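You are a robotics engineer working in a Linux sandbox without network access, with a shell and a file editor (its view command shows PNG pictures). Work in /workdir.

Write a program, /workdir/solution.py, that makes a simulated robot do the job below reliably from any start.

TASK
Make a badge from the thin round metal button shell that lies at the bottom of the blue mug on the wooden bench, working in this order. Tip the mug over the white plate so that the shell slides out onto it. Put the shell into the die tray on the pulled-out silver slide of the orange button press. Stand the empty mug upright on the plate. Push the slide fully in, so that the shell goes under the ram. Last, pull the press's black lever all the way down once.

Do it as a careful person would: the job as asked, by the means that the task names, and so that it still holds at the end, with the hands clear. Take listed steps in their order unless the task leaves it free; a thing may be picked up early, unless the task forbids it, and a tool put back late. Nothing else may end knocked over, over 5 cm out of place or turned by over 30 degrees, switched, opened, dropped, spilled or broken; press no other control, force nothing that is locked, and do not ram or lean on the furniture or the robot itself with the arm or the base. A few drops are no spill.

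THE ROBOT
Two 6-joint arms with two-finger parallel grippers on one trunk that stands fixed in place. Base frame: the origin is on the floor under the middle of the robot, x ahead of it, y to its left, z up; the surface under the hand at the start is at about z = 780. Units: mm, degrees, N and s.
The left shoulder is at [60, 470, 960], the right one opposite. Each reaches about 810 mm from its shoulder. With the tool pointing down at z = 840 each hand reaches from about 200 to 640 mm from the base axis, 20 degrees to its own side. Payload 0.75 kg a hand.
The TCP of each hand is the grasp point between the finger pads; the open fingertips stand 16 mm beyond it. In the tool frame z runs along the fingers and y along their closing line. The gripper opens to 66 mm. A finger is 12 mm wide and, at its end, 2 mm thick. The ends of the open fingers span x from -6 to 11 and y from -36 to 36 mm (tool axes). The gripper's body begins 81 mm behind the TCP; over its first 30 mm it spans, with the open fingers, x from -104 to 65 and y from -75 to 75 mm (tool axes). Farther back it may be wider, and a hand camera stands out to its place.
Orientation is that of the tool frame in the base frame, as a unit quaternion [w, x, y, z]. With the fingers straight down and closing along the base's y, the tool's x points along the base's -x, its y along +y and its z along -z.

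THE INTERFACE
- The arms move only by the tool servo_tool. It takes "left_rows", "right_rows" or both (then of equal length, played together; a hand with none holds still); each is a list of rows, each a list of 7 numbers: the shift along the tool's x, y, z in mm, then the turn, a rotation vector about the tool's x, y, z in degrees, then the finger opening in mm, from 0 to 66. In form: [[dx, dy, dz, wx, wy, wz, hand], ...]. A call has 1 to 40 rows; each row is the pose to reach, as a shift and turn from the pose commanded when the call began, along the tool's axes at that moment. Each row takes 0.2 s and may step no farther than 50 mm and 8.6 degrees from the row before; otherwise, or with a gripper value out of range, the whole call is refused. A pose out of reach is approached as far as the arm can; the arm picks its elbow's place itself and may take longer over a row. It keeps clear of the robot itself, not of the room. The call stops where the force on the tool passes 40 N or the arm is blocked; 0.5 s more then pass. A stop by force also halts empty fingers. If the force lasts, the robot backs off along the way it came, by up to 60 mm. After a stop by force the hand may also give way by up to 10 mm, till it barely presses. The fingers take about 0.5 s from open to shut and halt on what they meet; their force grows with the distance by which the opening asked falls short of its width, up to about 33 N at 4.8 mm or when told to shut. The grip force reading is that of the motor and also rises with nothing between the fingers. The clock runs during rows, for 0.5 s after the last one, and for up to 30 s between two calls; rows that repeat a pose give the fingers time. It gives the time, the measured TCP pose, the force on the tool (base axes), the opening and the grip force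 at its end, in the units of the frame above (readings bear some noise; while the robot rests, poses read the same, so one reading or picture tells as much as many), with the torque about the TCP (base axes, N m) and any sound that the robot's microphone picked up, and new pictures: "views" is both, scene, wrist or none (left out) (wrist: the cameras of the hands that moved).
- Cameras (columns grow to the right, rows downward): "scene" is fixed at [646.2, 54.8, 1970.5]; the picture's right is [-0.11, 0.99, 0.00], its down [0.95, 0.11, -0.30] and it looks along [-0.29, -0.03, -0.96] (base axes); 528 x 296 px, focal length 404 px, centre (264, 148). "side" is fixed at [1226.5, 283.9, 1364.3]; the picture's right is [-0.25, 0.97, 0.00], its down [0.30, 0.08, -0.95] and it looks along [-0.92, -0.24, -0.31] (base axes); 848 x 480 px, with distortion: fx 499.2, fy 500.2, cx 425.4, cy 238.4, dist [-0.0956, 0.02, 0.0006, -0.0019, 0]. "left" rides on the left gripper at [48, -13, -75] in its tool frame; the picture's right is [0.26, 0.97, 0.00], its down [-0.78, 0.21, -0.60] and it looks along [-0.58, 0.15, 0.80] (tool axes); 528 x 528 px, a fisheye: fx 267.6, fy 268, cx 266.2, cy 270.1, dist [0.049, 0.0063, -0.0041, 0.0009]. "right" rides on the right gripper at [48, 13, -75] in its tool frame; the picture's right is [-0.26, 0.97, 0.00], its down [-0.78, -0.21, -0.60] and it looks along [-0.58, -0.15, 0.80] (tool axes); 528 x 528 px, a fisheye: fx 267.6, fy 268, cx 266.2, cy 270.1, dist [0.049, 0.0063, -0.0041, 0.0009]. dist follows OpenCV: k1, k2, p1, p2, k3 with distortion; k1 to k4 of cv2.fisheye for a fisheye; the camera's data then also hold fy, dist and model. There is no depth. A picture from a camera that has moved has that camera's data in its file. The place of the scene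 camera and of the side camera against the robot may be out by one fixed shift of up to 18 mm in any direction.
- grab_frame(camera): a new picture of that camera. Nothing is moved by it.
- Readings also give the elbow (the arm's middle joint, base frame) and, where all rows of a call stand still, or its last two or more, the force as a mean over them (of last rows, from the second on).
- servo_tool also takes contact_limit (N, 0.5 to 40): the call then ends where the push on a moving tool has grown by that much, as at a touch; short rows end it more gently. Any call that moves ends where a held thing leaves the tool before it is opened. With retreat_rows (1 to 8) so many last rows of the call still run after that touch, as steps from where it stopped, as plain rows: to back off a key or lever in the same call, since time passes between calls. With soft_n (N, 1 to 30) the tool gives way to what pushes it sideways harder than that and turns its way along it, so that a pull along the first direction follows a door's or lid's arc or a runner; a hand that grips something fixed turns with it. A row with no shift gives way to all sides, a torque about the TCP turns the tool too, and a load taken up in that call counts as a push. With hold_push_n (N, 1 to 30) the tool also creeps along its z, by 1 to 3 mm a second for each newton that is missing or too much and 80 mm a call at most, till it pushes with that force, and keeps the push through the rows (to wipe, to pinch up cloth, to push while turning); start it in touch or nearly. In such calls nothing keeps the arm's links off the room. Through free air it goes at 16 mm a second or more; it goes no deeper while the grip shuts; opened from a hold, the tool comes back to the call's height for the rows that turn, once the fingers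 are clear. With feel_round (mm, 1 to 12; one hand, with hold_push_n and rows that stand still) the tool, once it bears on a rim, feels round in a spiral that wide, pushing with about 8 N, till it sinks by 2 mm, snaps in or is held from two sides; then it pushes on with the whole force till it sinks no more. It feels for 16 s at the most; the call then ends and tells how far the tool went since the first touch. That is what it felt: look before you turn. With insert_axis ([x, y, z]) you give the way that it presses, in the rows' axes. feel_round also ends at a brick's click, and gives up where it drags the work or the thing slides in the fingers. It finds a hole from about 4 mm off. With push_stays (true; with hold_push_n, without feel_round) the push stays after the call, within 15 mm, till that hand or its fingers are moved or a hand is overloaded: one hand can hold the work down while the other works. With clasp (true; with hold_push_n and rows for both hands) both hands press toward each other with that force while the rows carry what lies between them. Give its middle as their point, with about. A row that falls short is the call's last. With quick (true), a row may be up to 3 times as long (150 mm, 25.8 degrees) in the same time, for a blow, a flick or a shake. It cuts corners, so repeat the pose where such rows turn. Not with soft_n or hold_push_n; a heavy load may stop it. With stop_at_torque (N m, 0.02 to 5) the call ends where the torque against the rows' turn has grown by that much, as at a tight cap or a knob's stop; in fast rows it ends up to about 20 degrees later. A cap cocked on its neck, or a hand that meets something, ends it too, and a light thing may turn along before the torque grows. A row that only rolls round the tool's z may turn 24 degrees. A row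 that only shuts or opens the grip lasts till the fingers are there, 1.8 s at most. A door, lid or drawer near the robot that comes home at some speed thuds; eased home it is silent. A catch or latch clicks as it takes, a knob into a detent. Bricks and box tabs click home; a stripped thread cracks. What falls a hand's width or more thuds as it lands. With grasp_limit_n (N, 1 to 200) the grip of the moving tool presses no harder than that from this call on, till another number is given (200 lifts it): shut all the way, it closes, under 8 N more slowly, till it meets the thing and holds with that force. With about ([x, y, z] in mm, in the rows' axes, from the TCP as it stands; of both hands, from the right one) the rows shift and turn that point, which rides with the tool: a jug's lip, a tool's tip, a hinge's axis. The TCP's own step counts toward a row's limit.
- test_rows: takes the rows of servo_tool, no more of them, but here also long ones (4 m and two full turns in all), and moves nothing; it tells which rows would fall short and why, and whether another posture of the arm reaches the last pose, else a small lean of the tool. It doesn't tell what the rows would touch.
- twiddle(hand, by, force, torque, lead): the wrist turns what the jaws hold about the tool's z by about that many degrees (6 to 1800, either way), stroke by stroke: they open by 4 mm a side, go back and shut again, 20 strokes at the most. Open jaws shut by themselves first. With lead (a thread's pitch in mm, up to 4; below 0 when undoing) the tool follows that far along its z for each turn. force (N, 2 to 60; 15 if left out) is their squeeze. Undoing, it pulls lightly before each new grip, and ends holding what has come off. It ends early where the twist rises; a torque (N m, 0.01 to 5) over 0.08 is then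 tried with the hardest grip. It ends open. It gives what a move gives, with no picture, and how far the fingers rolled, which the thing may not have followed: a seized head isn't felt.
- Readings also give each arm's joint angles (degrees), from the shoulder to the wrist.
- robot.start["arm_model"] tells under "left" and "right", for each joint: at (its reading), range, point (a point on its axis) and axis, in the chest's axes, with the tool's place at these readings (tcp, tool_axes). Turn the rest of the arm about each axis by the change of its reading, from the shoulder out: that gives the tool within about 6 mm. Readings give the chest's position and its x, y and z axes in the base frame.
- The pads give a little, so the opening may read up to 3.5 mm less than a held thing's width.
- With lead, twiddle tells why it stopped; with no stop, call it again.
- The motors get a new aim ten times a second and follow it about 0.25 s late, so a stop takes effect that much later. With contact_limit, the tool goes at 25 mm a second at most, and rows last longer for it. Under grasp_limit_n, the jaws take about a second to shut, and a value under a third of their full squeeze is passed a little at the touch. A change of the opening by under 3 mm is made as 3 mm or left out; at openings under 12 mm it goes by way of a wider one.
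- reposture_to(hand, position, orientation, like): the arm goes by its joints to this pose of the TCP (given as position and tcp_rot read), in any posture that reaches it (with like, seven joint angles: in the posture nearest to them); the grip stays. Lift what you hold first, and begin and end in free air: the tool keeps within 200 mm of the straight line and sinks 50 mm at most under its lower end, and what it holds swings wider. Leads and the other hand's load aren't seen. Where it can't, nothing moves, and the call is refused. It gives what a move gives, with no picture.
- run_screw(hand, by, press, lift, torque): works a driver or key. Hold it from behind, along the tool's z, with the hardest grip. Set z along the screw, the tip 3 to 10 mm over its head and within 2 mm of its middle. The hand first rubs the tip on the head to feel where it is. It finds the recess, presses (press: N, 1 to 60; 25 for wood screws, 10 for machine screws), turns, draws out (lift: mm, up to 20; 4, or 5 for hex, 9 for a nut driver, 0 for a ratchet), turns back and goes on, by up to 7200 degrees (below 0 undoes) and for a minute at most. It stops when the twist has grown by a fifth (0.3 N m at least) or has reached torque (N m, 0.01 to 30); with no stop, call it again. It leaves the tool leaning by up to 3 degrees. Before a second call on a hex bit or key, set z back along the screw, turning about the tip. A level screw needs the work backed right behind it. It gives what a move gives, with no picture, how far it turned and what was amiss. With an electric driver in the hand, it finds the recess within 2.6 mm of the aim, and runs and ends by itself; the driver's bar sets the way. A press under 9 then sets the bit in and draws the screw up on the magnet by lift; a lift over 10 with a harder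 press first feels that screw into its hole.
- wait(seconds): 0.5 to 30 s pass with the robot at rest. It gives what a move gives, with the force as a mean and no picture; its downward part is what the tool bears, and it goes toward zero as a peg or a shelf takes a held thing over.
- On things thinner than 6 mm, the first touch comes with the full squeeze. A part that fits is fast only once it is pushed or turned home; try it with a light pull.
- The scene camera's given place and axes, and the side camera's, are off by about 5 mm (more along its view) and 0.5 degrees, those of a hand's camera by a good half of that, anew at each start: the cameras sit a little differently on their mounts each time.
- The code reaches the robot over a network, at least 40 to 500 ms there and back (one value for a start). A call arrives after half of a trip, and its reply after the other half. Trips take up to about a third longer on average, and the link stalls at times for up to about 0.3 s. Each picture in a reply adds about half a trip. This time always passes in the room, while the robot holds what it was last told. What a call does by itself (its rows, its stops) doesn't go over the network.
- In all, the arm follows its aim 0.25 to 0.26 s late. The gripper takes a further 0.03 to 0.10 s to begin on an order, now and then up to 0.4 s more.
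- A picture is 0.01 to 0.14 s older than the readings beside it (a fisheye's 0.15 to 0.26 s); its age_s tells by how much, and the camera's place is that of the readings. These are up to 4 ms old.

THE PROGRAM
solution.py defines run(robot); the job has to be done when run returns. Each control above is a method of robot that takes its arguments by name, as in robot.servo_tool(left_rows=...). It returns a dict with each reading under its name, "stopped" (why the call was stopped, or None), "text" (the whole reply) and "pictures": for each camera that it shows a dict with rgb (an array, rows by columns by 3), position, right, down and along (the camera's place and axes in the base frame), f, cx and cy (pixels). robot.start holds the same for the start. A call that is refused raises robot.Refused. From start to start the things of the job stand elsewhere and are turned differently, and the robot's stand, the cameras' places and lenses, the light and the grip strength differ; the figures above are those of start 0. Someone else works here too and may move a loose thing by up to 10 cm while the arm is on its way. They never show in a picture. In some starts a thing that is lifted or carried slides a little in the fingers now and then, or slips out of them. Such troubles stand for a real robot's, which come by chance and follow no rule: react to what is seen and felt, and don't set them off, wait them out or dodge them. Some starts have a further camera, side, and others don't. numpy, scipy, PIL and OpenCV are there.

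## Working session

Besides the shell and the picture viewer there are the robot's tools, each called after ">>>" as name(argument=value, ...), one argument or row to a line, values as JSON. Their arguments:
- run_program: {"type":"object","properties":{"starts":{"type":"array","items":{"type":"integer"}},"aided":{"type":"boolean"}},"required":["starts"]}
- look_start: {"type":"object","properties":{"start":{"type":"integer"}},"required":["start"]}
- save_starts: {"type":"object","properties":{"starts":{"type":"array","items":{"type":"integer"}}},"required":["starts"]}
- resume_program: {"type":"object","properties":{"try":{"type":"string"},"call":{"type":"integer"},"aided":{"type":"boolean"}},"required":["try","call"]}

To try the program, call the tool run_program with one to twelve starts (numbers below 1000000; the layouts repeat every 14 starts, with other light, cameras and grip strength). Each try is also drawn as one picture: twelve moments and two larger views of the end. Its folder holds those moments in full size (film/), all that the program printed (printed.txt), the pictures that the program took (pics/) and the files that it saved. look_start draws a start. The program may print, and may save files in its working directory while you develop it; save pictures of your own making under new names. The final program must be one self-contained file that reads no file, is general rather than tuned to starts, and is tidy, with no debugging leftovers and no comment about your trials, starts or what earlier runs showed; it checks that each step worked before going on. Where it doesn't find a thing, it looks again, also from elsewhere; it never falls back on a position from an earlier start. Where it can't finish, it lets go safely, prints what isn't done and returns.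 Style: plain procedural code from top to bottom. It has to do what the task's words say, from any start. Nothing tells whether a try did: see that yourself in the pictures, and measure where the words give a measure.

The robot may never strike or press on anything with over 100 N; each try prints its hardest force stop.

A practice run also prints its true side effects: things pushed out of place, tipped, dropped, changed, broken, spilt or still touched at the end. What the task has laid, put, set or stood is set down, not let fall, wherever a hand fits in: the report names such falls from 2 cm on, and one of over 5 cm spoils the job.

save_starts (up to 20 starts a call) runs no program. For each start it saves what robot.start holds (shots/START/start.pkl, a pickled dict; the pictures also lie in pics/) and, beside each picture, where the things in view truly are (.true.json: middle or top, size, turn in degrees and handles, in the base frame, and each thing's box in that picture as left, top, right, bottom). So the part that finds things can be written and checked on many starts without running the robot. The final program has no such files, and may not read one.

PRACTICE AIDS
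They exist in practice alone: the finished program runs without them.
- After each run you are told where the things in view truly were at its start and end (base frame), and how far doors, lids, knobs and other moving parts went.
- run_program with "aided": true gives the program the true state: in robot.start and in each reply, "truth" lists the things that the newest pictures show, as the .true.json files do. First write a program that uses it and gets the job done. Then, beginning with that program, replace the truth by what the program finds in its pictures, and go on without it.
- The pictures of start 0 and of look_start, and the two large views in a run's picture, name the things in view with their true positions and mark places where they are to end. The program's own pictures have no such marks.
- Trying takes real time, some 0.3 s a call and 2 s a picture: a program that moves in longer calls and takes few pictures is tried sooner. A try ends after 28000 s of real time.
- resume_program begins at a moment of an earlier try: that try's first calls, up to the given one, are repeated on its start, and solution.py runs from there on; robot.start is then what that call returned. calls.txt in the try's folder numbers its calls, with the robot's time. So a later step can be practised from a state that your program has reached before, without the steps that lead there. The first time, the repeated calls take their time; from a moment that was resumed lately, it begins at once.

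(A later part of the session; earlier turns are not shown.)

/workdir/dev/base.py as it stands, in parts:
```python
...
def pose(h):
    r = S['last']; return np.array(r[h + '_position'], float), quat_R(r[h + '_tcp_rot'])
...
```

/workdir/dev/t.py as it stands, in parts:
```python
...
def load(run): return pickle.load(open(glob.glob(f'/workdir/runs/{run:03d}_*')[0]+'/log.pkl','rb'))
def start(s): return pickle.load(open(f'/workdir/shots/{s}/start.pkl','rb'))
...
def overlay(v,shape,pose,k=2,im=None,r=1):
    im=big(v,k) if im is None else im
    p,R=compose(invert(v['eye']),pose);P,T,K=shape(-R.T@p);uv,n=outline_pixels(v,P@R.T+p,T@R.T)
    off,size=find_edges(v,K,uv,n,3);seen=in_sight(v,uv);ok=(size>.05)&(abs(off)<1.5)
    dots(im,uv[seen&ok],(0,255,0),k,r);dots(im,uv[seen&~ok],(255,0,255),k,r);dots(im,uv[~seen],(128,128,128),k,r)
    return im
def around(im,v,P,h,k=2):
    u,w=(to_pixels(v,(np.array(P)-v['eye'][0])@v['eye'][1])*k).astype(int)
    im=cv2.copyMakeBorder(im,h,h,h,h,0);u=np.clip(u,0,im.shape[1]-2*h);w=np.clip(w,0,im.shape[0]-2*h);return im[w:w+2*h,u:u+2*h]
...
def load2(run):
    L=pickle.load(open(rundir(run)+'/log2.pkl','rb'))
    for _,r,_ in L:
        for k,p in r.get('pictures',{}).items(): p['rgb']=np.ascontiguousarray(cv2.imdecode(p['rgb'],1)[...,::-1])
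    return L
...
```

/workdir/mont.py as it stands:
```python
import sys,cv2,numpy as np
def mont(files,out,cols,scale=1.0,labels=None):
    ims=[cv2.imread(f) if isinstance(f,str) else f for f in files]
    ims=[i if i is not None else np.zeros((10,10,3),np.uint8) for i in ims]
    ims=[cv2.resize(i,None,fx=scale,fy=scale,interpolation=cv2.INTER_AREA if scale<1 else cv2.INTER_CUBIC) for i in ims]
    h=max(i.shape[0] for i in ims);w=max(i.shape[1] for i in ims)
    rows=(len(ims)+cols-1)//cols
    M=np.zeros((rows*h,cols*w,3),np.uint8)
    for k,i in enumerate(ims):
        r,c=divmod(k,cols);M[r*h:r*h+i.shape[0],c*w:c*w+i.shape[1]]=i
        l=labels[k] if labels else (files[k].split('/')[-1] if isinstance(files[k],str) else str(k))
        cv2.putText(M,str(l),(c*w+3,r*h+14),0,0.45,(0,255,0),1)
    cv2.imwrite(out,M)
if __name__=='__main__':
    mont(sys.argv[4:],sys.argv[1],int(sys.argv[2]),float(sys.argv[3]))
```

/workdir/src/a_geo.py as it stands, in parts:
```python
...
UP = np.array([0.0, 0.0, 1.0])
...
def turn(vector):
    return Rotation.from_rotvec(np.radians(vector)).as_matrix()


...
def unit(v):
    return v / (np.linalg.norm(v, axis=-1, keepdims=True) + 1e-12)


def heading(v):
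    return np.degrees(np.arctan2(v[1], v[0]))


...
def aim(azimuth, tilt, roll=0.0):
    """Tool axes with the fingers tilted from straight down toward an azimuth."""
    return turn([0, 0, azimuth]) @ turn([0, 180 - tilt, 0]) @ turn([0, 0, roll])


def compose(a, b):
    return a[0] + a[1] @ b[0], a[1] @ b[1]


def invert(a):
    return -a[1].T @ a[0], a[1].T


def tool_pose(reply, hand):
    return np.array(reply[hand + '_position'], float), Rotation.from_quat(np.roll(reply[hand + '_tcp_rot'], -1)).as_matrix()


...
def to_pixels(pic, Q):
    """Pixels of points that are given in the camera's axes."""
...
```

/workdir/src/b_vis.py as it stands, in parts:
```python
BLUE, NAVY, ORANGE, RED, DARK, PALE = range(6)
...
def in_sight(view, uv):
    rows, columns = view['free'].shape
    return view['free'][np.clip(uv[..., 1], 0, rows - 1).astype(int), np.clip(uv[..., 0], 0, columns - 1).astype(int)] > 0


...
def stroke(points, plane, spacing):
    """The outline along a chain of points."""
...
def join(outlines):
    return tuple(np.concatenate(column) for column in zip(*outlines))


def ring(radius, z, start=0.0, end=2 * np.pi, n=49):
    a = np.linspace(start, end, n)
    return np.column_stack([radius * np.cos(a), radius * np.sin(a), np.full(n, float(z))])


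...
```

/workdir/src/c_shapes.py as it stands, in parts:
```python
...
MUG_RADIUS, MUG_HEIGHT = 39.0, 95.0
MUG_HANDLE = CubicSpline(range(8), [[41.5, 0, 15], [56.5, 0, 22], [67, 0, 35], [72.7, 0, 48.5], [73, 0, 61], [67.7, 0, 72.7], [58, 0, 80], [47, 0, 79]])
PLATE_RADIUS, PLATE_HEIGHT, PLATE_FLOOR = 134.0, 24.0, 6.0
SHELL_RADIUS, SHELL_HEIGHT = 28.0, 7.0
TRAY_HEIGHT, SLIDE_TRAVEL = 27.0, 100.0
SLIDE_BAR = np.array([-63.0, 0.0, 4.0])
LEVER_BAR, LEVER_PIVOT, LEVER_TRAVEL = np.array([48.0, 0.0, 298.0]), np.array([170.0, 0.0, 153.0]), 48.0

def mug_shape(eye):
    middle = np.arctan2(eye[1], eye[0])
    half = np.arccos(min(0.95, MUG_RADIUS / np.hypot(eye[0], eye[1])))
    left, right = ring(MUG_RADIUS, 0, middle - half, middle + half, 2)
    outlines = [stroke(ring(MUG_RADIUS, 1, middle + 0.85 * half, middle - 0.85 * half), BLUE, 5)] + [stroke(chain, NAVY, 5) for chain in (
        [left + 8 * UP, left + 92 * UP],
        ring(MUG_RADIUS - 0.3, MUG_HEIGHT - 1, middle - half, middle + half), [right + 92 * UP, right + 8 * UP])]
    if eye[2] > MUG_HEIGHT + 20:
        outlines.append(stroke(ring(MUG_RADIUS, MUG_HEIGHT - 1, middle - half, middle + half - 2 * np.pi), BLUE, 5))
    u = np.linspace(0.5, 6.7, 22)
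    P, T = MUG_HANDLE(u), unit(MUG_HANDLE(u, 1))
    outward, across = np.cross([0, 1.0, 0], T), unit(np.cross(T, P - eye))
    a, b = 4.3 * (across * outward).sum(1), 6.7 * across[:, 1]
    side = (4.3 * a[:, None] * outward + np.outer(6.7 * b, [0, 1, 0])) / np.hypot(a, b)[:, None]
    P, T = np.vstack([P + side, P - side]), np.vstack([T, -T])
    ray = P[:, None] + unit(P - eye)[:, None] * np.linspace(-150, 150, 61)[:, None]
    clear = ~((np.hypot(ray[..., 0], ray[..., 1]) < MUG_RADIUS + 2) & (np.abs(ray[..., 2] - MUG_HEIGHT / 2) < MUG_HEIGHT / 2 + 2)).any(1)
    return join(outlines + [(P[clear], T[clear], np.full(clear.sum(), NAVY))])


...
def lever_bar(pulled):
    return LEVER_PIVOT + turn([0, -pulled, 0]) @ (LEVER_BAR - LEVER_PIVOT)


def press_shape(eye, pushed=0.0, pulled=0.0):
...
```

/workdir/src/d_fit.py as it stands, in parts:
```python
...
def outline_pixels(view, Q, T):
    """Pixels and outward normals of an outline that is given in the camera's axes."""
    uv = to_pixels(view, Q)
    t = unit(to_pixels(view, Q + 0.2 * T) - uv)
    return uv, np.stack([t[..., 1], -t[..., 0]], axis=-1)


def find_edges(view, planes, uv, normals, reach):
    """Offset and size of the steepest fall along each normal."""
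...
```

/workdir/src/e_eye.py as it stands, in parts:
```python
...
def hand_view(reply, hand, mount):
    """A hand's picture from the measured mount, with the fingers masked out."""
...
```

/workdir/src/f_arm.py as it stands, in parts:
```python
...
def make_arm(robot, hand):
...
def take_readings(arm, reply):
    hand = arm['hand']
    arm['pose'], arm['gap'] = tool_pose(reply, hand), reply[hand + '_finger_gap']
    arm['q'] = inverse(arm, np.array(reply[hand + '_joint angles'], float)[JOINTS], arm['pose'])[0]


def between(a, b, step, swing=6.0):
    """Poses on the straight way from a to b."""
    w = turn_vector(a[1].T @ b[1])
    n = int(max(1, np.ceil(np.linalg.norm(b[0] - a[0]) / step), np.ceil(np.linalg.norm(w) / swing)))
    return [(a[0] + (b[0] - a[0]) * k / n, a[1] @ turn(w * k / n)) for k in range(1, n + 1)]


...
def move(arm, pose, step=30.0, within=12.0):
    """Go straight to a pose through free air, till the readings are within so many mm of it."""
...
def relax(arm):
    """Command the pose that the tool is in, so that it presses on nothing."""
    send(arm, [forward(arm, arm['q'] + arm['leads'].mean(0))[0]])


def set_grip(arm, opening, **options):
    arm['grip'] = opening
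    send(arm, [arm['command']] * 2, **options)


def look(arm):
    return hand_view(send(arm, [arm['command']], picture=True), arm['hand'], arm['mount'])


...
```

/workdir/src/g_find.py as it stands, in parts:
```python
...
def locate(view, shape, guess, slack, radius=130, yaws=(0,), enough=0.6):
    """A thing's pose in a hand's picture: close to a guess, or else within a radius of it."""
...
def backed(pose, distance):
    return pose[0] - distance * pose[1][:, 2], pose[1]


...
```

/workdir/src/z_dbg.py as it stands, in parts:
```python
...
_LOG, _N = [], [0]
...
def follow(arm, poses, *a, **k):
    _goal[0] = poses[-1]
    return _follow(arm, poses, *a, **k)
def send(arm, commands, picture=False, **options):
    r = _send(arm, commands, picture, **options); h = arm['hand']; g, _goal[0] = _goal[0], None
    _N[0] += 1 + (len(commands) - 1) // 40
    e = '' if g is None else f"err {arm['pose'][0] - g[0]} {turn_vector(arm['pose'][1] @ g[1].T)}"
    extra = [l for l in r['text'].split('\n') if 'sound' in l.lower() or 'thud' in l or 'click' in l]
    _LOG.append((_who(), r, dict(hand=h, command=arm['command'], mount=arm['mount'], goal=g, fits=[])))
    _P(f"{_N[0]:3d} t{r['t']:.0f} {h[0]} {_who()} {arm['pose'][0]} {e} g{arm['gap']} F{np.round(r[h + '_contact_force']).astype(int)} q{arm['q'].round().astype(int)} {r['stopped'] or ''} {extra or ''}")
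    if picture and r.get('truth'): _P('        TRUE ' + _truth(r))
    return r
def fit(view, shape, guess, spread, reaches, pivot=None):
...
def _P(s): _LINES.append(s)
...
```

>>> run_program(
  starts=[0],
  aided=true,
)

```text
start 0: the program ran to its end; ended at 99 s after 56 calls; force stops 0; side effects: button blank is still touched; mug is still touched; picture: runs/008_start0/film.png
truly, at the start (base frame, mm): mug middle [470.0, 248.0, 827.0], turned 90.0 degrees; dinner plate middle [422.0, 12.0, 792.0], turned -3.0 degrees; button shell middle [470.0, 230.0, 790.0], turned 90.0 degrees; button press die slide inside top [550.0, -250.0, 807.0], turned -90.0 degrees; button press die slide middle [541.0, -250.0, 808.0], slid to 100.0 (shut 0.0, open 100.0); button press lever middle [632.0, -250.0, 1065.0], turned to -0.0 degrees (shut 0.0, open 48.0)
truly, at the end (base frame, mm): mug middle [480.0, 245.0, 883.0], turned 96.0 degrees; dinner plate middle [422.0, 12.0, 792.0], turned -3.0 degrees; button shell middle [548.0, -249.0, 832.0], turned -115.0 degrees; button press die slide inside top [550.0, -250.0, 807.0], turned -90.0 degrees; button press die slide middle [541.0, -250.0, 808.0], slid to 100.0 (shut 0.0, open 100.0); button press lever middle [632.0, -250.0, 1065.0], turned to -0.0 degrees (shut 0.0, open 48.0); button press ram middle [650.0, -250.0, 874.0], slid to 0.0 (shut 0.0, open 35.0); button press middle [625.0, -250.0, 875.0], turned -90.0 degrees; block eraser middle [620.0, -420.0, 785.0], turned 100.0 degrees; pencil middle [611.0, 214.0, 783.0], turned -52.0 degrees; cupboard key middle [630.0, 357.0, 782.0], turned 180.0 degrees; pencil middle [643.0, 214.0, 783.0], turned 89.0 degrees; block eraser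 middle [685.0, -430.0, 785.0], turned 82.0 degrees; highlighter middle [720.0, -78.0, 787.0], turned 96.0 degrees; pencil middle [682.0, 214.0, 783.0], turned 95.0 degrees; pocket calculator middle [660.0, 440.0, 785.0], turned -86.0 degrees
truly, parts that move: button press die slide slides from 0 (shut) to 100 (open) mm: 100 at the start, 100 to 100 on the way, 100 at the end; button press lever turns from 0 (shut) to 48 (open) degrees: -0 at the start, -0 to -0 on the way, -0 at the end; electric pencil sharpener shavings drawer slides from 0 (shut) to 55 (open) mm: 0 at the start, 0 to 0 on the way, 0 at the end; button press ram slides from 0 (shut) to 35 (open) mm: 0 at the start, 0 to 0 on the way, 0 at the end
Traceback (most recent call last):
  File "solution.py", line 826, in run
    (globals().get('_resume') or _run)(robot)
    ~~~~~~~~~~~~~~~~~~~~~~~~~~~~~~~~~~^^^^^^^
  File "solution.py", line 769, in run
    press = place_shell(right, in_fingers, tilt, press)
  File "solution.py", line 685, in place_shell
    held = compose(invert(view['tool']), shell)
  File "solution.py", line 46, in compose
    return a[0] + a[1] @ b[0], a[1] @ b[1]
                         ~^^^
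TypeError: 'NoneType' object is not subscriptable
```

```bash
cd /workdir; cat > mk.sh <<'E'
cd /workdir; if [ "$1" = final ]; then cat src/[a-y]_*.py > solution.py; else cat src/[a-z]_*.py $2 > solution.py || exit 1; fi; python -c "import ast;ast.parse(open('solution.py').read())"; wc -l solution.py
E
sh mk.sh x dev/x1.py; grep -E "fit|TRUE" runs/008_start0/trace.txt | cut -c1-150
```

```text
859 solution.py
        TRUE mug [470.0, 248.0, 827.0] y90 t0 z780 | button s [470.0, 230.0, 790.0] y90 t0 z787 | dinner p [422.0, 12.0, 792.0] y-3 t0 z780 | slide 10
        fit mug_shape m0.85 [472.6 231.  779. ] n[-1.5  0.3] yaw 92 rel [ 21.4  74.1 240.2] up [-18.5  -0.3 -54.2]
        fit plate_shape m1.00 [422.8  14.3 782.5] n[0.8 0.7] yaw 0 rel [ -73.1 -125.   269.9] up [-19.9   1.4 -53.7]
        TRUE mug [470.0, 248.0, 827.0] y90 t0 z780 | button s [470.0, 230.0, 790.0] y90 t0 z787 | dinner p [422.0, 12.0, 792.0] y-3 t0 z780 | slide 10
        fit mug_shape m0.88 [479.6 227.3 783.4] n[-2.8  1.1] yaw 90 rel [ 40.7 -77.9 106.2] up [-47.2   1.2 -32.4]
        TRUE mug [470.0, 248.0, 827.0] y90 t0 z780 | button s [470.0, 230.0, 790.0] y90 t0 z787 | dinner p [422.0, 12.0, 792.0] y-3 t0 z780 | slide 10
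        fit mug_shape m0.92 [478.1 225.3 784.7] n[-4.2  3.2] yaw 86 rel [ 47.9 -72.7  62.4] up [-47.1   2.  -32.6]
        TRUE mug [478.0, 248.0, 828.0] y80 t0 z780 | button s [475.0, 230.0, 790.0] y80 t0 z787 | dinner p [422.0, 12.0, 792.0] y-3 t0 z780 | slide 10
        TRUE mug [479.0, 248.0, 843.0] y80 t11 z783 | button s [475.0, 237.0, 803.0] y80 t11 z793 | dinner p [422.0, 12.0, 792.0] y-3 t0 z780 | slide 
        fit mug_shape m0.60 [491.9 236.5 794.6] n[ -9.7 -10.7] yaw 85 rel [ 57.4 -59.1  45.7] up [-42.8 -12.6 -35.9]
        TRUE mug [433.0, 61.0, 899.0] y69 t13 z836 | button s [425.0, 51.0, 859.0] y69 t13 z847 | dinner p [422.0, 12.0, 792.0] y-3 t0 z780 | slide 10
        fit mug_shape m0.82 [431.6  50.1 852.4] n[ 0.2 -9. ] yaw 66 rel [ 60.3 -59.8  36.8] up [-48.   -9.6 -29.9]
        TRUE mug [461.0, 54.0, 886.0] y-67 t102 z808 | button s [464.0, 69.0, 854.0] y-110 t163 z840 | dinner p [422.0, 12.0, 792.0] y-3 t0 z780 | sli
        fit mug_shape m0.69 [482.8  95.6 882.2] n[-35.4 -43.2] yaw -58 rel [ 62.9 -57.9  25.7] up [-51.3 -11.5 -22.7]
        TRUE mug [439.0, 18.0, 870.0] y-94 t133 z792 | button s [403.0, 15.0, 790.0] y-110 t180 z786 | dinner p [422.0, 12.0, 792.0] y-3 t0 z780 | sli
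        fit mug_shape m0.73 [466.4  47.7 894.9] n[-38.7 -16.3] yaw -85 rel [ 61.5 -60.9  26.9] up [-51.7  -8.8 -23.1]
        TRUE mug [480.0, 245.0, 879.0] y96 t5 z825 | button s [403.0, 15.0, 790.0] y-110 t180 z786 | dinner p [422.0, 12.0, 792.0] y-3 t0 z780 | slide
        fit shell_shape m1.00 [405.9  14.  784.7] n[-1.2  4.5] yaw -0 rel [ 28.2  15.4 174. ] up [-31.    3.  -48.1]
        TRUE mug [480.0, 245.0, 880.0] y96 t5 z826 | button s [403.0, 15.0, 790.0] y-110 t180 z786 | dinner p [422.0, 12.0, 792.0] y-3 t0 z780 | slide
        fit shell_shape m1.00 [401.8  17.5 788.1] n[-1.6  3. ] yaw -1 rel [28.6  4.  46.6] up [-32.5  -0.7 -47.2]
        TRUE mug [480.0, 245.0, 880.0] y96 t5 z827 | button s [403.0, 15.0, 790.0] y-110 t180 z786 | dinner p [422.0, 12.0, 792.0] y-3 t0 z780 | slide
        fit shell_shape m1.00 [399.9  18.5 787.9] n[-1.6  2.8] yaw -3 rel [12.2  2.4 24.8] up [-33.9   0.2 -46.2]
        TRUE mug [479.0, 245.0, 881.0] y96 t5 z828 | button s [403.0, 15.0, 790.0] y-110 t180 z786 | dinner p [422.0, 12.0, 792.0] y-3 t0 z780 | slide
        fit shell_shape m0.77 [399.5  19.3 788.1] n[-2.1  2.6] yaw -4 rel [ 6.8  3.4 13.7] up [-33.8   0.4 -46.2]
        TRUE mug [480.0, 245.0, 882.0] y96 t5 z829 | button s [405.0, 14.0, 830.0] y-109 t180 z826 | dinner p [422.0, 12.0, 792.0] y-3 t0 z780 | slide
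        fit shell_shape m0.93 [402.3  18.5 828.1] n[-1.8  2.3] yaw -2 rel [ 6.9 -0.4 13.8] up [-34.2   0.1 -45.9]
        TRUE mug [480.0, 245.0, 882.0] y96 t5 z829 | button s [510.0, -298.0, 861.0] y-119 t178 z857 | dinner p [422.0, 12.0, 792.0] y-3 t0 z780 | sli
        fit shell_shape m0.93 [ 507.2 -292.9  858.9] n[-0.7  4. ] yaw -11 rel [ 7.  -0.4 13.8] up [-34.   -0.7 -46.1]
        fit press_shape m0.80 [ 545.7 -244.6  803. ] n[-1.5  2.4] yaw 3 rel [-12.9  10.4  94. ] up [-32.6  -1.3 -47.1]
        TRUE mug [480.0, 245.0, 883.0] y96 t5 z830 | button s [548.0, -249.0, 832.0] y-115 t179 z828 | dinner p [422.0, 12.0, 792.0] y-3 t0 z780 | sli
        fit shell_shape m0.60 [ 544.8 -243.3  829.1] n[-1.   2.7] yaw -6 rel [ 7.1 -0.2 13.5] up [-34.1  -0.5 -46. ]
        fit shell_shape m0.60 [ 544.8 -243.3  829.1] n[-1.   2.7] yaw -6 rel [ 7.1 -0.2 13.5] up [-34.1  -0.5 -46. ]
```

>>> run_program(
  starts=[0],
  aided=true,
)

```text
start 0: the program ran to its end; ended at 96 s after 55 calls; force stops 0; side effects: none; picture: runs/009_start0/film.png
truly, at the start (base frame, mm): mug middle [470.0, 248.0, 827.0], turned 90.0 degrees; dinner plate middle [422.0, 12.0, 792.0], turned -3.0 degrees; button shell middle [470.0, 230.0, 790.0], turned 90.0 degrees; button press die slide inside top [550.0, -250.0, 807.0], turned -90.0 degrees; button press die slide middle [541.0, -250.0, 808.0], slid to 100.0 (shut 0.0, open 100.0); button press lever middle [632.0, -250.0, 1065.0], turned to -0.0 degrees (shut 0.0, open 48.0)
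truly, at the end (base frame, mm): mug middle [513.0, 227.0, 827.0], turned 31.0 degrees; dinner plate middle [422.0, 12.0, 792.0], turned -3.0 degrees; button shell middle [498.0, 217.0, 790.0], turned 32.0 degrees; button press die slide inside top [550.0, -250.0, 807.0], turned -90.0 degrees; button press die slide middle [541.0, -250.0, 808.0], slid to 100.0 (shut 0.0, open 100.0); button press lever middle [632.0, -250.0, 1065.0], turned to -0.0 degrees (shut 0.0, open 48.0); pencil middle [611.0, 214.0, 783.0], turned -52.0 degrees; pencil middle [643.0, 214.0, 783.0], turned 89.0 degrees; cupboard key middle [630.0, 357.0, 782.0], turned 180.0 degrees; pencil middle [682.0, 214.0, 783.0], turned 95.0 degrees; pencil middle [713.0, 214.0, 783.0], turned 82.0 degrees; pocket calculator middle [660.0, 440.0, 785.0], turned -86.0 degrees; electric pencil sharpener shavings drawer middle [833.0, 20.0, 808.0], slid to 0.0 (shut 0.0, open 55.0); highlighter middle [720.0, -78.0, 787.0], turned 96.0 degrees; colored pencil middle [613.0, 674.0, 783.0], turned -65.0 degrees; electric pencil sharpener middle [858.0, 20.0, 847.0], turned -90.0 degrees
truly, parts that move: button press die slide slides from 0 (shut) to 100 (open) mm: 100 at the start, 100 to 100 on the way, 100 at the end; button press lever turns from 0 (shut) to 48 (open) degrees: -0 at the start, -0 to -0 on the way, -0 at the end; electric pencil sharpener shavings drawer slides from 0 (shut) to 55 (open) mm: 0 at the start, 0 to 0 on the way, 0 at the end
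```

```bash
cd /workdir; cat > dev/x1a.py <<'E'
exec(open('/workdir/dev/t.py').read())
import sys
for i,(t,r,c) in enumerate(load2(int(sys.argv[1]))):
    if i and r.get('pictures'):
        T={x['name']:x for x in r['truth']};m=T['mug'];y=np.radians(m['yaw']);ax=np.array(m['centre'][:2])-18.5*np.array([np.cos(y),np.sin(y)])
        s=f"{i} true axis {ax.round()} yaw {m['yaw']:.0f} tilt {m['tilt']} gap {r['left_finger_gap']}"
        tool=tool_pose(r,'left')
        for f in c['fits'][-1:]:
            tip=compose(invert(f[1]),tool);tip=tip[0]+tip[1]@[3.2,-r['left_finger_gap']/2,15.6]
            s+=f" | fit m{f[2]:.2f} {f[1][0].round()} yaw {heading(f[1][1][:,0]):.0f} n{np.degrees(f[1][1][:2,2]).round()} inner tip {tip.round(1)}"
        print(s)
E
python dev/x1a.py 9; grep -A3 bent runs/009_start0/trace.txt | cut -c1-250; grep -E "^ +[0-9]+ t" runs/009_start0/trace.txt | cut -c1-150 | sed -n '10,26p'
```

```text
2 true axis [470. 230.] yaw 90 tilt 0 gap 66.0 | fit m0.90 [474. 229. 779.] yaw 92 n[-1.  1.] inner tip [ 22.6  86.1 186.1]
4 true axis [470. 230.] yaw 90 tilt 0 gap 66.0 | fit m0.92 [476. 226. 779.] yaw 89 n[1. 2.] inner tip [-20.5 129.7  93.8]
6 true axis [470. 230.] yaw 90 tilt 0 gap 66.0 | fit m0.82 [475. 227. 780.] yaw 88 n[2. 0.] inner tip [ 18.7 103.1  63.3]
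8 true axis [470. 230.] yaw 90 tilt 0 gap 66.0 | fit m0.86 [475. 227. 781.] yaw 89 n[-1.  1.] inner tip [-22.1  81.5  61.4]
10 true axis [470. 230.] yaw 90 tilt 0 gap 40.1 | fit m0.83 [477. 225. 782.] yaw 88 n[-3.  2.] inner tip [57.8 43.6 81.2]
15 true axis [475. 229.] yaw 79 tilt 0 gap 39.8 | fit m0.86 [482. 224. 784.] yaw 74 n[-4.  4.] inner tip [59.1  1.2 45.4]
18 true axis [475. 229.] yaw 79 tilt 0 gap 40.1 | fit m0.86 [484. 224. 783.] yaw 77 n[-4.  3.] inner tip [51.5 56.4 83.9]
21 true axis [478. 229.] yaw 74 tilt 0 gap 39.8 | fit m0.79 [484. 224. 783.] yaw 70 n[-4.  2.] inner tip [64.5 -6.1 43.7]
24 true axis [479. 229.] yaw 74 tilt 0 gap 40.1 | fit m0.91 [485. 224. 782.] yaw 72 n[-2.  2.] inner tip [49.9 52.5 78.7]
27 true axis [485. 224.] yaw 64 tilt 0 gap 39.8 | fit m0.92 [490. 220. 783.] yaw 62 n[-2.  3.] inner tip [57.6  1.2 45.9]
30 true axis [485. 224.] yaw 64 tilt 0 gap 40.1 | fit m0.85 [491. 219. 782.] yaw 63 n[-3.  3.] inner tip [50.8 58.8 88.8]
33 true axis [490. 223.] yaw 52 tilt 0 gap 39.8 | fit m0.93 [494. 218. 783.] yaw 49 n[-1.  3.] inner tip [59.4  2.8 54.5]
36 true axis [490. 223.] yaw 52 tilt 0 gap 40.1 | fit m0.88 [496. 218. 782.] yaw 50 n[-2.  3.] inner tip [43.3 61.2 70.5]
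39 true axis [493. 221.] yaw 44 tilt 0 gap 39.8 | fit m0.85 [494. 220. 784.] yaw 39 n[0. 0.] inner tip [62.8 -5.5 38.9]
42 true axis [493. 221.] yaw 44 tilt 0 gap 40.1 | fit m0.84 [497. 215. 783.] yaw 40 n[-1.  4.] inner tip [49.3 59.2 71.4]
47 true axis [495. 219.] yaw 39 tilt 0 gap 39.8 | fit m0.65 [497. 218. 783.] yaw 31 n[-2.  2.] inner tip [61.9 -7.4 46.7]
50 true axis [495. 219.] yaw 39 tilt 0 gap 40.1 | fit m0.85 [498. 213. 782.] yaw 33 n[-0.  3.] inner tip [54.2 57.7 73.2]
53 true axis [497. 217.] yaw 32 tilt 0 gap 39.8 | fit m0.64 [500. 215. 782.] yaw 27 n[-2.  2.] inner tip [ 63.7 -10.3  47.3]
bent 8.0 [ 51.6  -4.5 145.6  72.1 -53.  -39. ] : [0.6, 0.1, -1.2]
right_moment: [-0.04, -0.16, -0.02]
right_finger_gap: 66.0
right_finger_force: 0.0
 11 t19 l _resume/look [420.3 307.5 868.6]  g40.1 F[  7  -8 -11] q[ 40  12 144  51 -44 -19]  
 12 t21 l _resume/move [456.6 308.1 849.2] err [0.1 2.3 0.5] [ 0.6 -0.2 -0.1] g40.1 F[-9  3  7] q[ 35  20 139  40 -46 -13]  
 13 t22 l _resume/move [456.2 304.7 847.4] err [-0.3 -1.1 -1.3] [-0.5  0.2  0.1] g40.1 F[-6  6  5] q[ 35  21 139  40 -45 -12]  
 14 t23 l _resume/move [455.9 306.1 848.6] err [-0.6  0.3 -0.1] [ 0.3  0.1 -0. ] g40.1 F[  8  -6 -12] q[ 35  20 139  41 -45 -13]  
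 15 t26 l _resume [481.8 305.3 835.6] err [ 0.5  1.  -0.2] [0.1 0.1 0. ] g39.8 F[-10   5   7] q[ 32  25 134  37 -45 -12]  
 16 t27 l _resume/look [482.  305.3 835.6]  g39.8 F[-9  5  8] q[ 32  25 134  37 -45 -12]  
 17 t29 l _resume [455.1 306.2 849.2] err [ 0.4  0.2 -0.4] [-0.1 -0.  -0.1] g40.1 F[ 10  -4 -11] q[ 35  20 139  40 -46 -13]  
 18 t31 l _resume/move [422.7 311.9 868.2] err [ 1.5 -0.1  1.3] [-0.2 -0.4  0.1] g40.1 F[  8  -5 -14] q[ 39  13 145  45 -47 -14]  
 19 t32 l _resume/look [422.5 312.  868.2]  g40.1 F[  8  -5 -13] q[ 39  13 145  45 -47 -14]  
 20 t34 l _resume/move [477.1 312.1 847.5] err [ 0.4 -0.1 -0.1] [ 0.2  0.2 -0.1] g40.1 F[-10   2   7] q[ 25  22 139  14 -46  -3]  
 21 t36 l _resume [500.6 307.3 835.2] err [-0.7  1.2 -0.6] [ 0.1  0.1 -0. ] g39.8 F[-10   3   8] q[ 24  27 133  13 -45  -3]  
 22 t37 l _resume/look [500.8 307.2 835.2]  g39.8 F[-10   3   8] q[ 24  27 133  13 -45  -3]  
 23 t40 l _resume [474.6 312.9 847.2] err [-0.3  0.3 -1.3] [-0.2  0.3  0.1] g40.1 F[ 10  -4 -12] q[ 25  22 139  15 -46  -2]  
 24 t42 l _resume/move [438.9 313.4 864.9] err [-0.8  0.3  0. ] [-0.2  0.2  0.1] g40.1 F[ 10  -4 -12] q[ 29  15 146  19 -47  -4]  
 25 t42 l _resume/look [438.8 313.4 864.9]  g40.1 F[ 10  -4 -12] q[ 29  15 146  19 -47  -4]  
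 26 t44 l _resume/move [485.1 304.6 848.4] err [ 0.2  1.  -0.8] [-0.1 -0.  -0.1] g40.1 F[-10   2   7] q[ 23  22 136   6 -41  -1]  
 27 t47 l _resume [508.3 296.4 836.5] err [-0.2  0.7 -0. ] [ 0.  -0.1  0.1] g39.8 F[-10   4   7] q[ 23  26 131   6 -40  -1]  
```

```bash
cd /workdir; cat > dev/x1b.py <<'E'
exec(open('/workdir/dev/t.py').read())
L=load2(9)
def clear(pose,gap,k):
    s=np.linspace(0,50,26)
    P=np.vstack([np.column_stack([x0+xs*s,-(gap/2+3+k*s),15.6-s]) for x0,xs in ((-1.35,-.1),(7.8,.2))])
    Q=P@pose[1].T+pose[0];d=np.hypot(Q[:,0],Q[:,1])-39;return d.min(),s[d.argmin()%26]
for i in (15,21,27,33,39,47,53):
    t,r,c=L[i];rel=compose(invert(c['fits'][-1][1]),tool_pose(r,'left'))
    print(i,'az in mug %.0f'%heading(rel[1][:,2]),[np.round(clear(rel,r['left_finger_gap'],k),1).tolist() for k in (.3,.43,.5,.6)])
for k in (.43,.5):
  for pitch in (30,22):
    for az in (-90,-100,-110,-120):
        R=aim(az,90-pitch);out=[]
        for r,d in ((56,12),(58,12),(60,12),(60,16),(66,12),(66,16)):
            p=np.array([r,0,55.])+R@[-3.2,13,d-15.6];out.append('%5.1f'%clear((p,R),26,k)[0])
        print(k,pitch,az,*out)
E
python dev/x1b.py
```

```text
15 az in mug -75 [[6.1, 40.0], [1.2, 44.0], [-1.4, 44.0], [-5.1, 44.0]]
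21 az in mug -83 [[12.3, 42.0], [7.1, 46.0], [4.3, 48.0], [0.3, 48.0]]
27 az in mug -79 [[7.3, 34.0], [2.9, 38.0], [0.5, 40.0], [-2.8, 40.0]]
33 az in mug -75 [[8.0, 36.0], [3.4, 40.0], [0.9, 42.0], [-2.6, 42.0]]
39 az in mug -79 [[8.8, 42.0], [3.5, 46.0], [0.6, 48.0], [-3.5, 48.0]]
47 az in mug -81 [[9.4, 38.0], [4.6, 42.0], [2.0, 42.0], [-1.7, 44.0]]
53 az in mug -85 [[12.7, 36.0], [8.0, 40.0], [5.4, 42.0], [1.6, 44.0]]
0.43 30 -90   2.0   3.8   5.5   3.9  10.8   9.2
0.43 30 -100   5.8   7.7   9.6   8.0  15.3  13.7
0.43 30 -110   7.9   9.9  11.9  10.3  17.8  16.2
0.43 30 -120   8.4  10.4  12.4  10.8  18.4  16.8
0.43 22 -90   3.1   4.9   6.7   5.1  12.1  10.5
0.43 22 -100   6.6   8.5  10.5   8.8  16.2  14.6
0.43 22 -110   8.4  10.4  12.4  10.8  18.4  16.8
0.43 22 -120   8.6  10.6  12.6  10.9  18.5  16.9
0.5 30 -90  -0.4   1.3   3.0   1.2   8.1   6.3
0.5 30 -100   3.9   5.8   7.7   5.8  13.2  11.4
0.5 30 -110   6.7   8.7  10.6   8.8  16.5  14.7
0.5 30 -120   7.8   9.8  11.8  10.0  17.8  16.0
0.5 22 -90   0.9   2.7   4.4   2.6   9.6   7.8
0.5 22 -100   4.9   6.8   8.7   6.9  14.4  12.6
0.5 22 -110   7.4   9.3  11.3   9.5  17.2  15.4
0.5 22 -120   8.1  10.1  12.1  10.3  18.1  16.3
```

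```bash
cd /workdir; cat > dev/m2.py <<'E'
exec(open('/workdir/dev/t.py').read())
H0=np.array([[41.5,15],[56.5,22],[67,35],[72.7,48.5],[73,61],[67.7,72.7],[58,80],[47,79]],float)
def mk(par):
    Rs=par[:4];Rf,zf,a0,b0,top=par[4:9];H=par[9:].reshape(-1,2)
    sp=CubicSpline(range(len(H)),np.column_stack([H[:,0],0*H[:,0],H[:,1]]))
    def shape(eye,hide=True):
        middle=np.arctan2(eye[1],eye[0]);half=np.arccos(min(.95,39/np.hypot(eye[0],eye[1])))
        foot=ring(Rf,zf,middle+.85*half,middle-.85*half,21)
        l,r=ring(1,0,middle-half,middle+half,2)
        zz=np.linspace(8,92,17)[:,None];rr=np.interp(zz,[8,36,64,92],Rs)
        rim=ring(Rs[3]-.3,top,middle-half,middle+half,25)
        g=lambda P,k:(P,unit(np.gradient(P,axis=0)),np.full(len(P),k))
        u=np.linspace(0.4,6.8,26);P,T=sp(u),unit(sp(u,1))
        outward,across=np.cross([0,1.,0],T),unit(np.cross(T,P-eye))
        a,b=a0*(across*outward).sum(1),b0*across[:,1]
        side=(a0*a[:,None]*outward+np.outer(b0*b,[0,1,0]))/np.hypot(a,b)[:,None]
        P,T=np.vstack([P+side,P-side]),np.vstack([T,-T])
        ray=P[:,None]+unit(P-eye)[:,None]*np.linspace(-150,150,101)[:,None]
        clear=~((np.hypot(ray[...,0],ray[...,1])<41)&(np.abs(ray[...,2]-47.5)<49.5)).any(1)
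        out=join([g(foot,BLUE),g(l*rr+zz*UP,NAVY),g(rim,NAVY),g((r*rr+zz*UP)[::-1],NAVY),(P,T,np.full(len(P),NAVY))])
        m=np.r_[np.ones(len(out[0])-len(P),bool),clear]
        return tuple(x[m] for x in out) if hide else (out,m)
    return shape
par0=np.r_[39,39,39,39,39,1,4.2,6.7,94.3,H0.ravel()]
views=[];poses=[];ids=[]
for run,sel in ((9,(2,4,6,8,10,15,18,27,30,33,42,50)),(8,None),(7,(82,))):
    for i,(t,r,c) in enumerate(load2(run)):
        f=[x for x in c['fits'] if x[0]=='mug_shape']
        if f and (sel is None or i in sel):
            v=hand_view(r,'left',c['mount']);views.append(v);ids.append((run,i))
            poses.append(fit(v,mk(par0),f[-1][1],[8,8,8,6,6,6],(20,12,6,3,2))[0])
par=par0.copy();n=len(par)
for it,reach in enumerate((5,4,3,2.5,2)):
    obs=[]
    for v,pose in zip(views,poses):
        p,R=compose(invert(v['eye']),pose);(P,T,K),m=mk(par)(-R.T@p,False);uv,nr=outline_pixels(v,P@R.T+p,T@R.T)
        off,size=find_edges(v,K,uv,nr,reach);g=m&in_sight(v,uv)&(size>.05);obs.append((g,(uv+nr*off[:,None])[g],nr[g]))
    def res(x):
        out=[(x[:n]-par0)/np.r_[1,1,1,.1,2,.1,1,1.5,.1,np.full(16,2.)]];sh=mk(x[:n])
        for k,(v,pose,(g,e,nr)) in enumerate(zip(views,poses,obs)):
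            y=x[n+6*k:n+6*k+6];p,R=compose(invert(v['eye']),(pose[0]+y[:3],turn(y[3:])@pose[1]))
            P=sh(-R.T@p,False)[0][0][g];d=((to_pixels(v,P@R.T+p)-e)*nr).sum(1)/.7
            out+=[np.sign(d)*np.sqrt(np.log1p(d*d)),y/5]
        return np.concatenate(out)
    x=least_squares(res,np.r_[par,np.zeros(6*len(views))],max_nfev=6).x;par=x[:n]
    poses=[(p[0]+y[:3],turn(y[3:])@p[1]) for p,y in zip(poses,x[n:].reshape(-1,6))]
print(par[:9],par[9:].reshape(-1,2).round(1).tolist())
ims=[]
for i,v,p in zip(ids,views,poses):
    p,m=fit(v,mk(par),p,[8,8,8,6,6,6],(2,))
    rel=compose(invert(v['tool']),p);print(i,'m%.2f'%m,p[0].round(1),np.degrees(p[1][:2,2]).round(1),'%.0f'%heading(p[1][:,0]),np.degrees(rel[1][:,2]).round(),'tcp in mug',invert(rel)[0].round(1))
    ims.append(around(overlay(v,mk(par),p,3,r=2),v,p[0]+p[1]@[15,0,47],400,3))
mont([ims[i] for i in (1,2,3)],'m.png',3,.75,['']*6)
E
time python dev/m2.py
```

```text
[37.45 38.32 38.71 39.   35.38  0.96  3.86  6.93 94.33] [[41.3, 16.3], [55.2, 23.5], [65.2, 36.1], [71.2, 49.1], [71.7, 60.8], [66.9, 71.9], [57.3, 79.9], [46.8, 79.7]]
(9, 2) m0.92 [470.7 230.1 776.1] [ 1.1 -0.2] 90 [-20.   0. -54.] tcp in mug [ 51.6  76.5 201.3]
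(9, 4) m0.97 [472.7 226.7 778.7] [0.4 1.4] 90 [-50.   0. -28.] tcp in mug [ 17.3 132.5 106.3]
(9, 6) m0.92 [473.1 227.7 779.7] [0.2 0.8] 91 [-50.  -0. -28.] tcp in mug [ 58.3 105.3  77.2]
(9, 8) m0.93 [471.7 227.3 779.8] [0.4 1.3] 90 [-51.   1. -26.] tcp in mug [12.4 94.3 71.5]
(9, 10) m0.93 [472.  226.6 780.8] [0.1 1.2] 88 [-50.  -1. -28.] tcp in mug [77.6 54.  89.4]
(9, 15) m0.94 [476.7 227.5 782.2] [-0.2  1.3] 77 [-51.  -1. -27.] tcp in mug [75.8 12.2 55. ]
(9, 18) m0.88 [478.6 226.4 781.2] [-1.   1.8] 77 [-51.  -0. -27.] tcp in mug [68.7 71.5 90.6]
(9, 27) m0.88 [489.8 221.7 780.9] [-6.1  3.8] 61 [-48.   0. -32.] tcp in mug [74.1 12.8 58. ]
(9, 30) m0.96 [486.2 223.1 780.8] [0.3 0.3] 63 [-51.  -1. -26.] tcp in mug [68.7 74.6 93.6]
(9, 33) m0.95 [483.2 229.  783.9] [ 6.4 -4.2] 47 [-54.  -3. -18.] tcp in mug [74.3 18.3 60.4]
(9, 42) m0.95 [494.2 220.6 781.4] [1.  0.2] 42 [-55.  -1. -16.] tcp in mug [68.2 74.1 75. ]
(9, 50) m0.95 [496.4 219.2 781.1] [1. 0.] 31 [-55.  -1. -16.] tcp in mug [68.8 74.9 77.3]
(8, 2) m0.89 [469.3 232.  775.7] [ 1.  -0.2] 90 [-21.   1. -53.] tcp in mug [-18.8  97.5 234.1]
(8, 4) m0.93 [474.1 229.  783. ] [0.  0.6] 91 [-49.   1. -30.] tcp in mug [73.1 65.9 91.6]
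(8, 6) m0.94 [473.3 227.9 783.3] [-0.5  1. ] 90 [-49.  -0. -30.] tcp in mug [70.4 23.9 74.2]
(8, 13) m0.78 [483.3 239.  794.4] [ -2.7 -11.2] 83 [-47. -13. -30.] tcp in mug [71.3  7.9 57.8]
(8, 18) m0.76 [424.3  54.9 853.3] [  5.1 -12.6] 66 [-50. -12. -25.] tcp in mug [69.  12.4 56.7]
(8, 23) m0.59 [474.4 100.1 889.5] [-29.8 -45.6] -60 [-53. -15. -16.] tcp in mug [68.6 11.3 52. ]
(8, 30) m0.72 [457.3  49.  902.4] [-33.6 -17.1] -84 [-54. -10. -17.] tcp in mug [68.2 12.2 55.2]
(7, 82) m0.90 [394.5  35.9 790.3] [1.1 1.1] 77 [-51. -17. -20.] tcp in mug [68.4 43.3 96.6]
real	0m39.476s
user	0m42.235s
sys	0m0.468s
```

View /workdir/m.png

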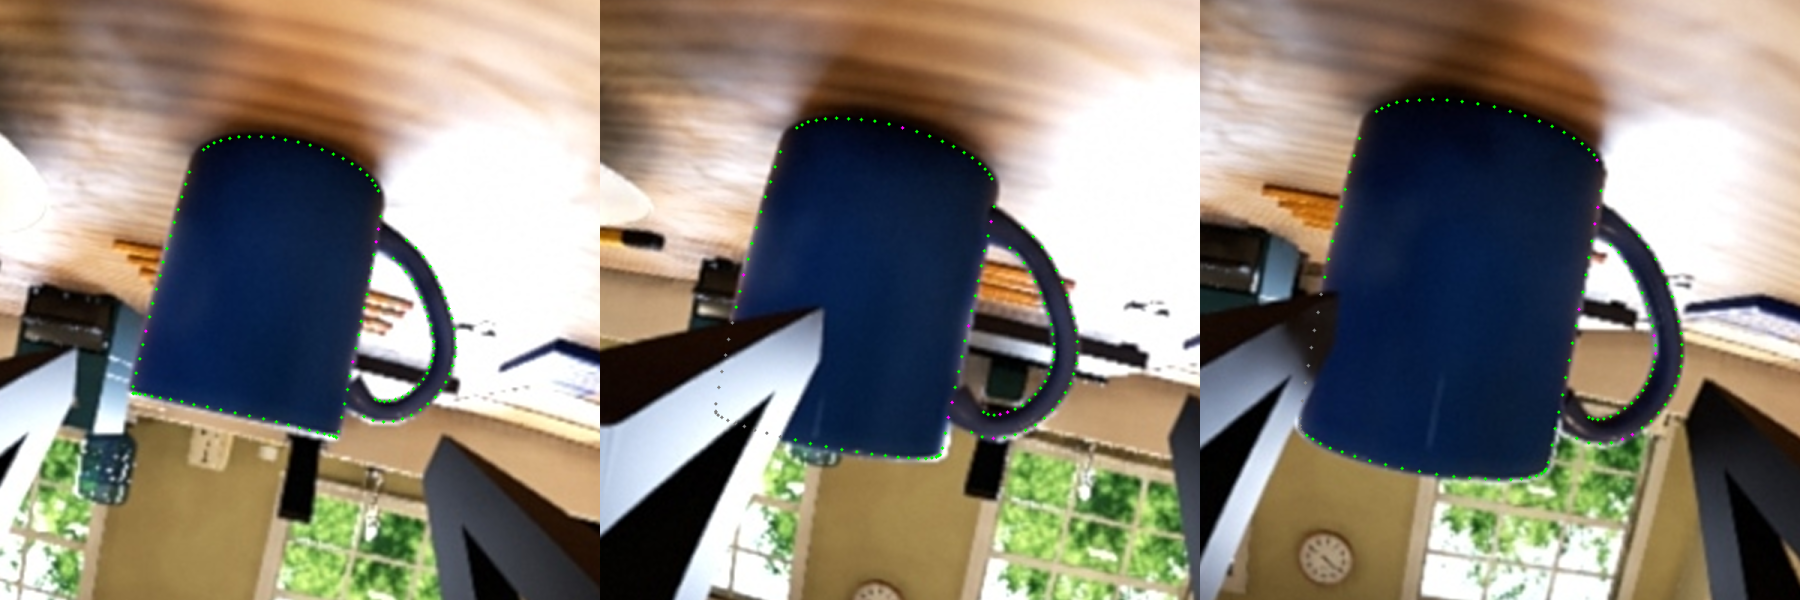

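```bash
cd /workdir; python - <<'E'
s=open('src/c_shapes.py').read()
i=s.index("MUG_HANDLE =");j=s.index("PLATE_RADIUS,")
s=s[:i]+"""MUG_HANDLE = CubicSpline(range(8), [[41.3, 0, 16.3], [55.2, 0, 23.5], [65.2, 0, 36.1], [71.2, 0, 49.1],
                                    [71.7, 0, 60.8], [66.9, 0, 71.9], [57.3, 0, 79.9], [46.8, 0, 79.7]])
"""+s[j:]
i=s.index("def mug_shape");j=s.index("    u = np.linspace(0.5, 6.7")
s=s[:i]+"""def mug_shape(eye):
    middle = np.arctan2(eye[1], eye[0])
    half = np.arccos(min(0.95, MUG_RADIUS / np.hypot(eye[0], eye[1])))
    low, high = ring(37.7, 8, middle - half, middle + half, 2), ring(39.1, 92, middle - half, middle + half, 2)
    outlines = [stroke(ring(35.4, 1, middle + 0.85 * half, middle - 0.85 * half), BLUE, 4), stroke([low[0], high[0]], NAVY, 5),
                stroke(ring(38.7, 94.3, middle - half, middle + half), NAVY, 5), stroke([high[1], low[1]], NAVY, 5)]
    if eye[2] > MUG_HEIGHT + 20:
        outlines.append(stroke(ring(MUG_RADIUS, 94, middle - half, middle + half - 2 * np.pi), BLUE, 5))
"""+s[j:]
s=s.replace("a, b = 4.3 * (across * outward).sum(1), 6.7 * across[:, 1]","a, b = 3.9 * (across * outward).sum(1), 6.9 * across[:, 1]")
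s=s.replace("side = (4.3 * a[:, None] * outward + np.outer(6.7 * b","side = (3.9 * a[:, None] * outward + np.outer(6.9 * b")
open('src/c_shapes.py','w').write(s)
s=open('src/z_dbg.py').read()
s+='''def _restore(robot, run, call, start):
    import glob
    L = _pickle.load(open(glob.glob(f'/workdir/runs/{run:03d}_*')[0] + '/log2.pkl', 'rb'))
    class F: pass
    f = F(); f.start = _pickle.load(open(f'/workdir/shots/{start}/start.pkl', 'rb'))
    arms = []
    for h in ('left', 'right'):
        a = make_arm(f, h); a['robot'] = robot; take_readings(a, robot.start)
        mine = [c for _, r, c in L if c.get('hand') == h and r['t'] <= robot.start['t'] + .3]
        if mine: a['command'] = mine[-1]['command']; a['grip'] = mine[-1].get('grip', a['gap'])
        arms.append(a)
    fits = {n: p for _, r, c in L if r['t'] <= robot.start['t'] + .3 for n, p, *_ in c['fits']}
    _N[0] = call
    return (*arms, fits)
'''
s=s.replace("mount=arm['mount'], goal=g","mount=arm['mount'], grip=arm['grip'], goal=g")
open('src/z_dbg.py','w').write(s)
E
cat > dev/x2.py <<'E'


def _resume(robot):
    left, right, fits = _restore(robot, 7, 83, 0)
    press = fits['press_shape']
    R = aim(0, 30, -90)

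    def pushing(travel, height=0.0):
        return compose(press, (SLIDE_BAR + [travel - 8, 0, -7 + height] - R @ [3.2, 0, 15.6], R))

    right['grip'] = 0
    move(right, pushing(-50, 70), 25)
    press = locate(look(right), press_shape, press, 4, 40, enough=0.5) or press
    move(right, pushing(-25, 6), 12, 3)
    press = locate(look(right), press_shape, press, 4, 40, enough=0.5) or press
    move(right, pushing(-10), 6, 2)
    for travel in (20, 50, 85, 100, 110, 120):
        follow(right, between(right['pose'], pushing(travel), 6), touching=True)
        if travel in (50, 100, 120):
            look(right)
    move(right, pushing(60, 15), 10)
    move(right, pushing(-20, 70), 20)
    shape = lambda eye: press_shape(eye, SLIDE_TRAVEL)
    press = locate(look(right), shape, press, 4, 40, enough=0.5) or press

    def holding(pulled):
        R = aim(0, 60, -90)
        return compose(press, (lever_bar(pulled) + [0, -24, 0] - R @ [3.2, 0, -2], R))

    right['grip'] = 50
    move(right, compose(press, (np.array([-90.0, -20, 220]), aim(0, 45, -90))))
    move(right, backed(holding(0), 90))
    press = locate(look(right), shape, press, 4, 40, enough=0.5) or press
    move(right, backed(holding(0), 35), 15, 3)
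    look(right)
    move(right, holding(0), 8, 3)
    set_grip(right, 0, grasp_limit_n=20)
    look(right)
    for pulled in (0, 12, 24, 36, 44, 48, 52):
        goal = {0: 12, 12: 24, 24: 36, 36: 44}.get(pulled, pulled + 4)
        follow(right, [holding(a) for a in np.linspace(pulled, goal, 5)[1:]], touching=True)
        view = look(right)
        b = compose(invert(press), right['pose']); b = b[0] + b[1] @ [3.2, 0, -2] - LEVER_PIVOT
        _P(f'   goal {goal} hand angle {np.degrees(np.arctan2(145, 122) - np.arctan2(b[2], -b[0])):.1f} radius {np.hypot(b[0], b[2]):.1f}')
    relax(right)
    set_grip(right, 50)
    look(right)
    move(right, backed(right['pose'], 70), 15)
    look(right)
E
sh mk.sh x dev/x2.py
```

```text
896 solution.py
```

>>> resume_program(
  try="007_start0",
  call=83,
  aided=true,
)

```text
start 0: the program ran to its end; ended at 206 s after 47 calls; force stops 2, the hardest at 40 N; side effects: none; picture: runs/010_start0/film.png
truly, at the start (base frame, mm): mug middle [470.0, 248.0, 827.0], turned 90.0 degrees; dinner plate middle [422.0, 12.0, 792.0], turned -3.0 degrees; button shell middle [470.0, 230.0, 790.0], turned 90.0 degrees; button press die slide inside top [550.0, -250.0, 807.0], turned -90.0 degrees; button press die slide middle [541.0, -250.0, 808.0], slid to 100.0 (shut 0.0, open 100.0); button press lever middle [632.0, -250.0, 1065.0], turned to -0.0 degrees (shut 0.0, open 48.0)
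truly, at the end (base frame, mm): mug middle [397.0, 56.0, 834.0], turned 79.0 degrees; dinner plate middle [422.0, 12.0, 792.0], turned -3.0 degrees; button shell middle [650.0, -251.0, 810.0], turned -140.0 degrees; button press die slide inside top [650.0, -250.0, 807.0], turned -90.0 degrees; button press die slide middle [640.0, -250.0, 808.0], slid to 0.1 (shut 0.0, open 100.0); button press lever middle [632.0, -250.0, 1065.0], turned to -0.0 degrees (shut 0.0, open 48.0); button press ram middle [650.0, -250.0, 874.0], slid to 0.0 (shut 0.0, open 35.0); button press middle [625.0, -250.0, 875.0], turned -90.0 degrees; block eraser middle [620.0, -420.0, 785.0], turned 100.0 degrees; glue stick middle [650.0, -500.0, 818.0], turned 90.0 degrees; block eraser middle [685.0, -430.0, 785.0], turned 82.0 degrees; pencil middle [611.0, 214.0, 783.0], turned -52.0 degrees; glue stick middle [620.0, -550.0, 818.0], turned 90.0 degrees; highlighter middle [720.0, -78.0, 787.0], turned 96.0 degrees; pencil middle [643.0, 214.0, 783.0], turned 89.0 degrees; cupboard key middle [630.0, 357.0, 782.0], turned 180.0 degrees
truly, parts that move: button press die slide slides from 0 (shut) to 100 (open) mm: 100 at the start, -0 to 100 on the way, 0.1 at the end; button press lever turns from 0 (shut) to 48 (open) degrees: -0 at the start, -0 to 43.9 on the way, -0 at the end; button press ram slides from 0 (shut) to 35 (open) mm: 0 at the start, 0 to 30.5 on the way, 0 at the end; electric pencil sharpener shavings drawer slides from 0 (shut) to 55 (open) mm: 0 at the start, 0 to 0 on the way, 0 at the end
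```

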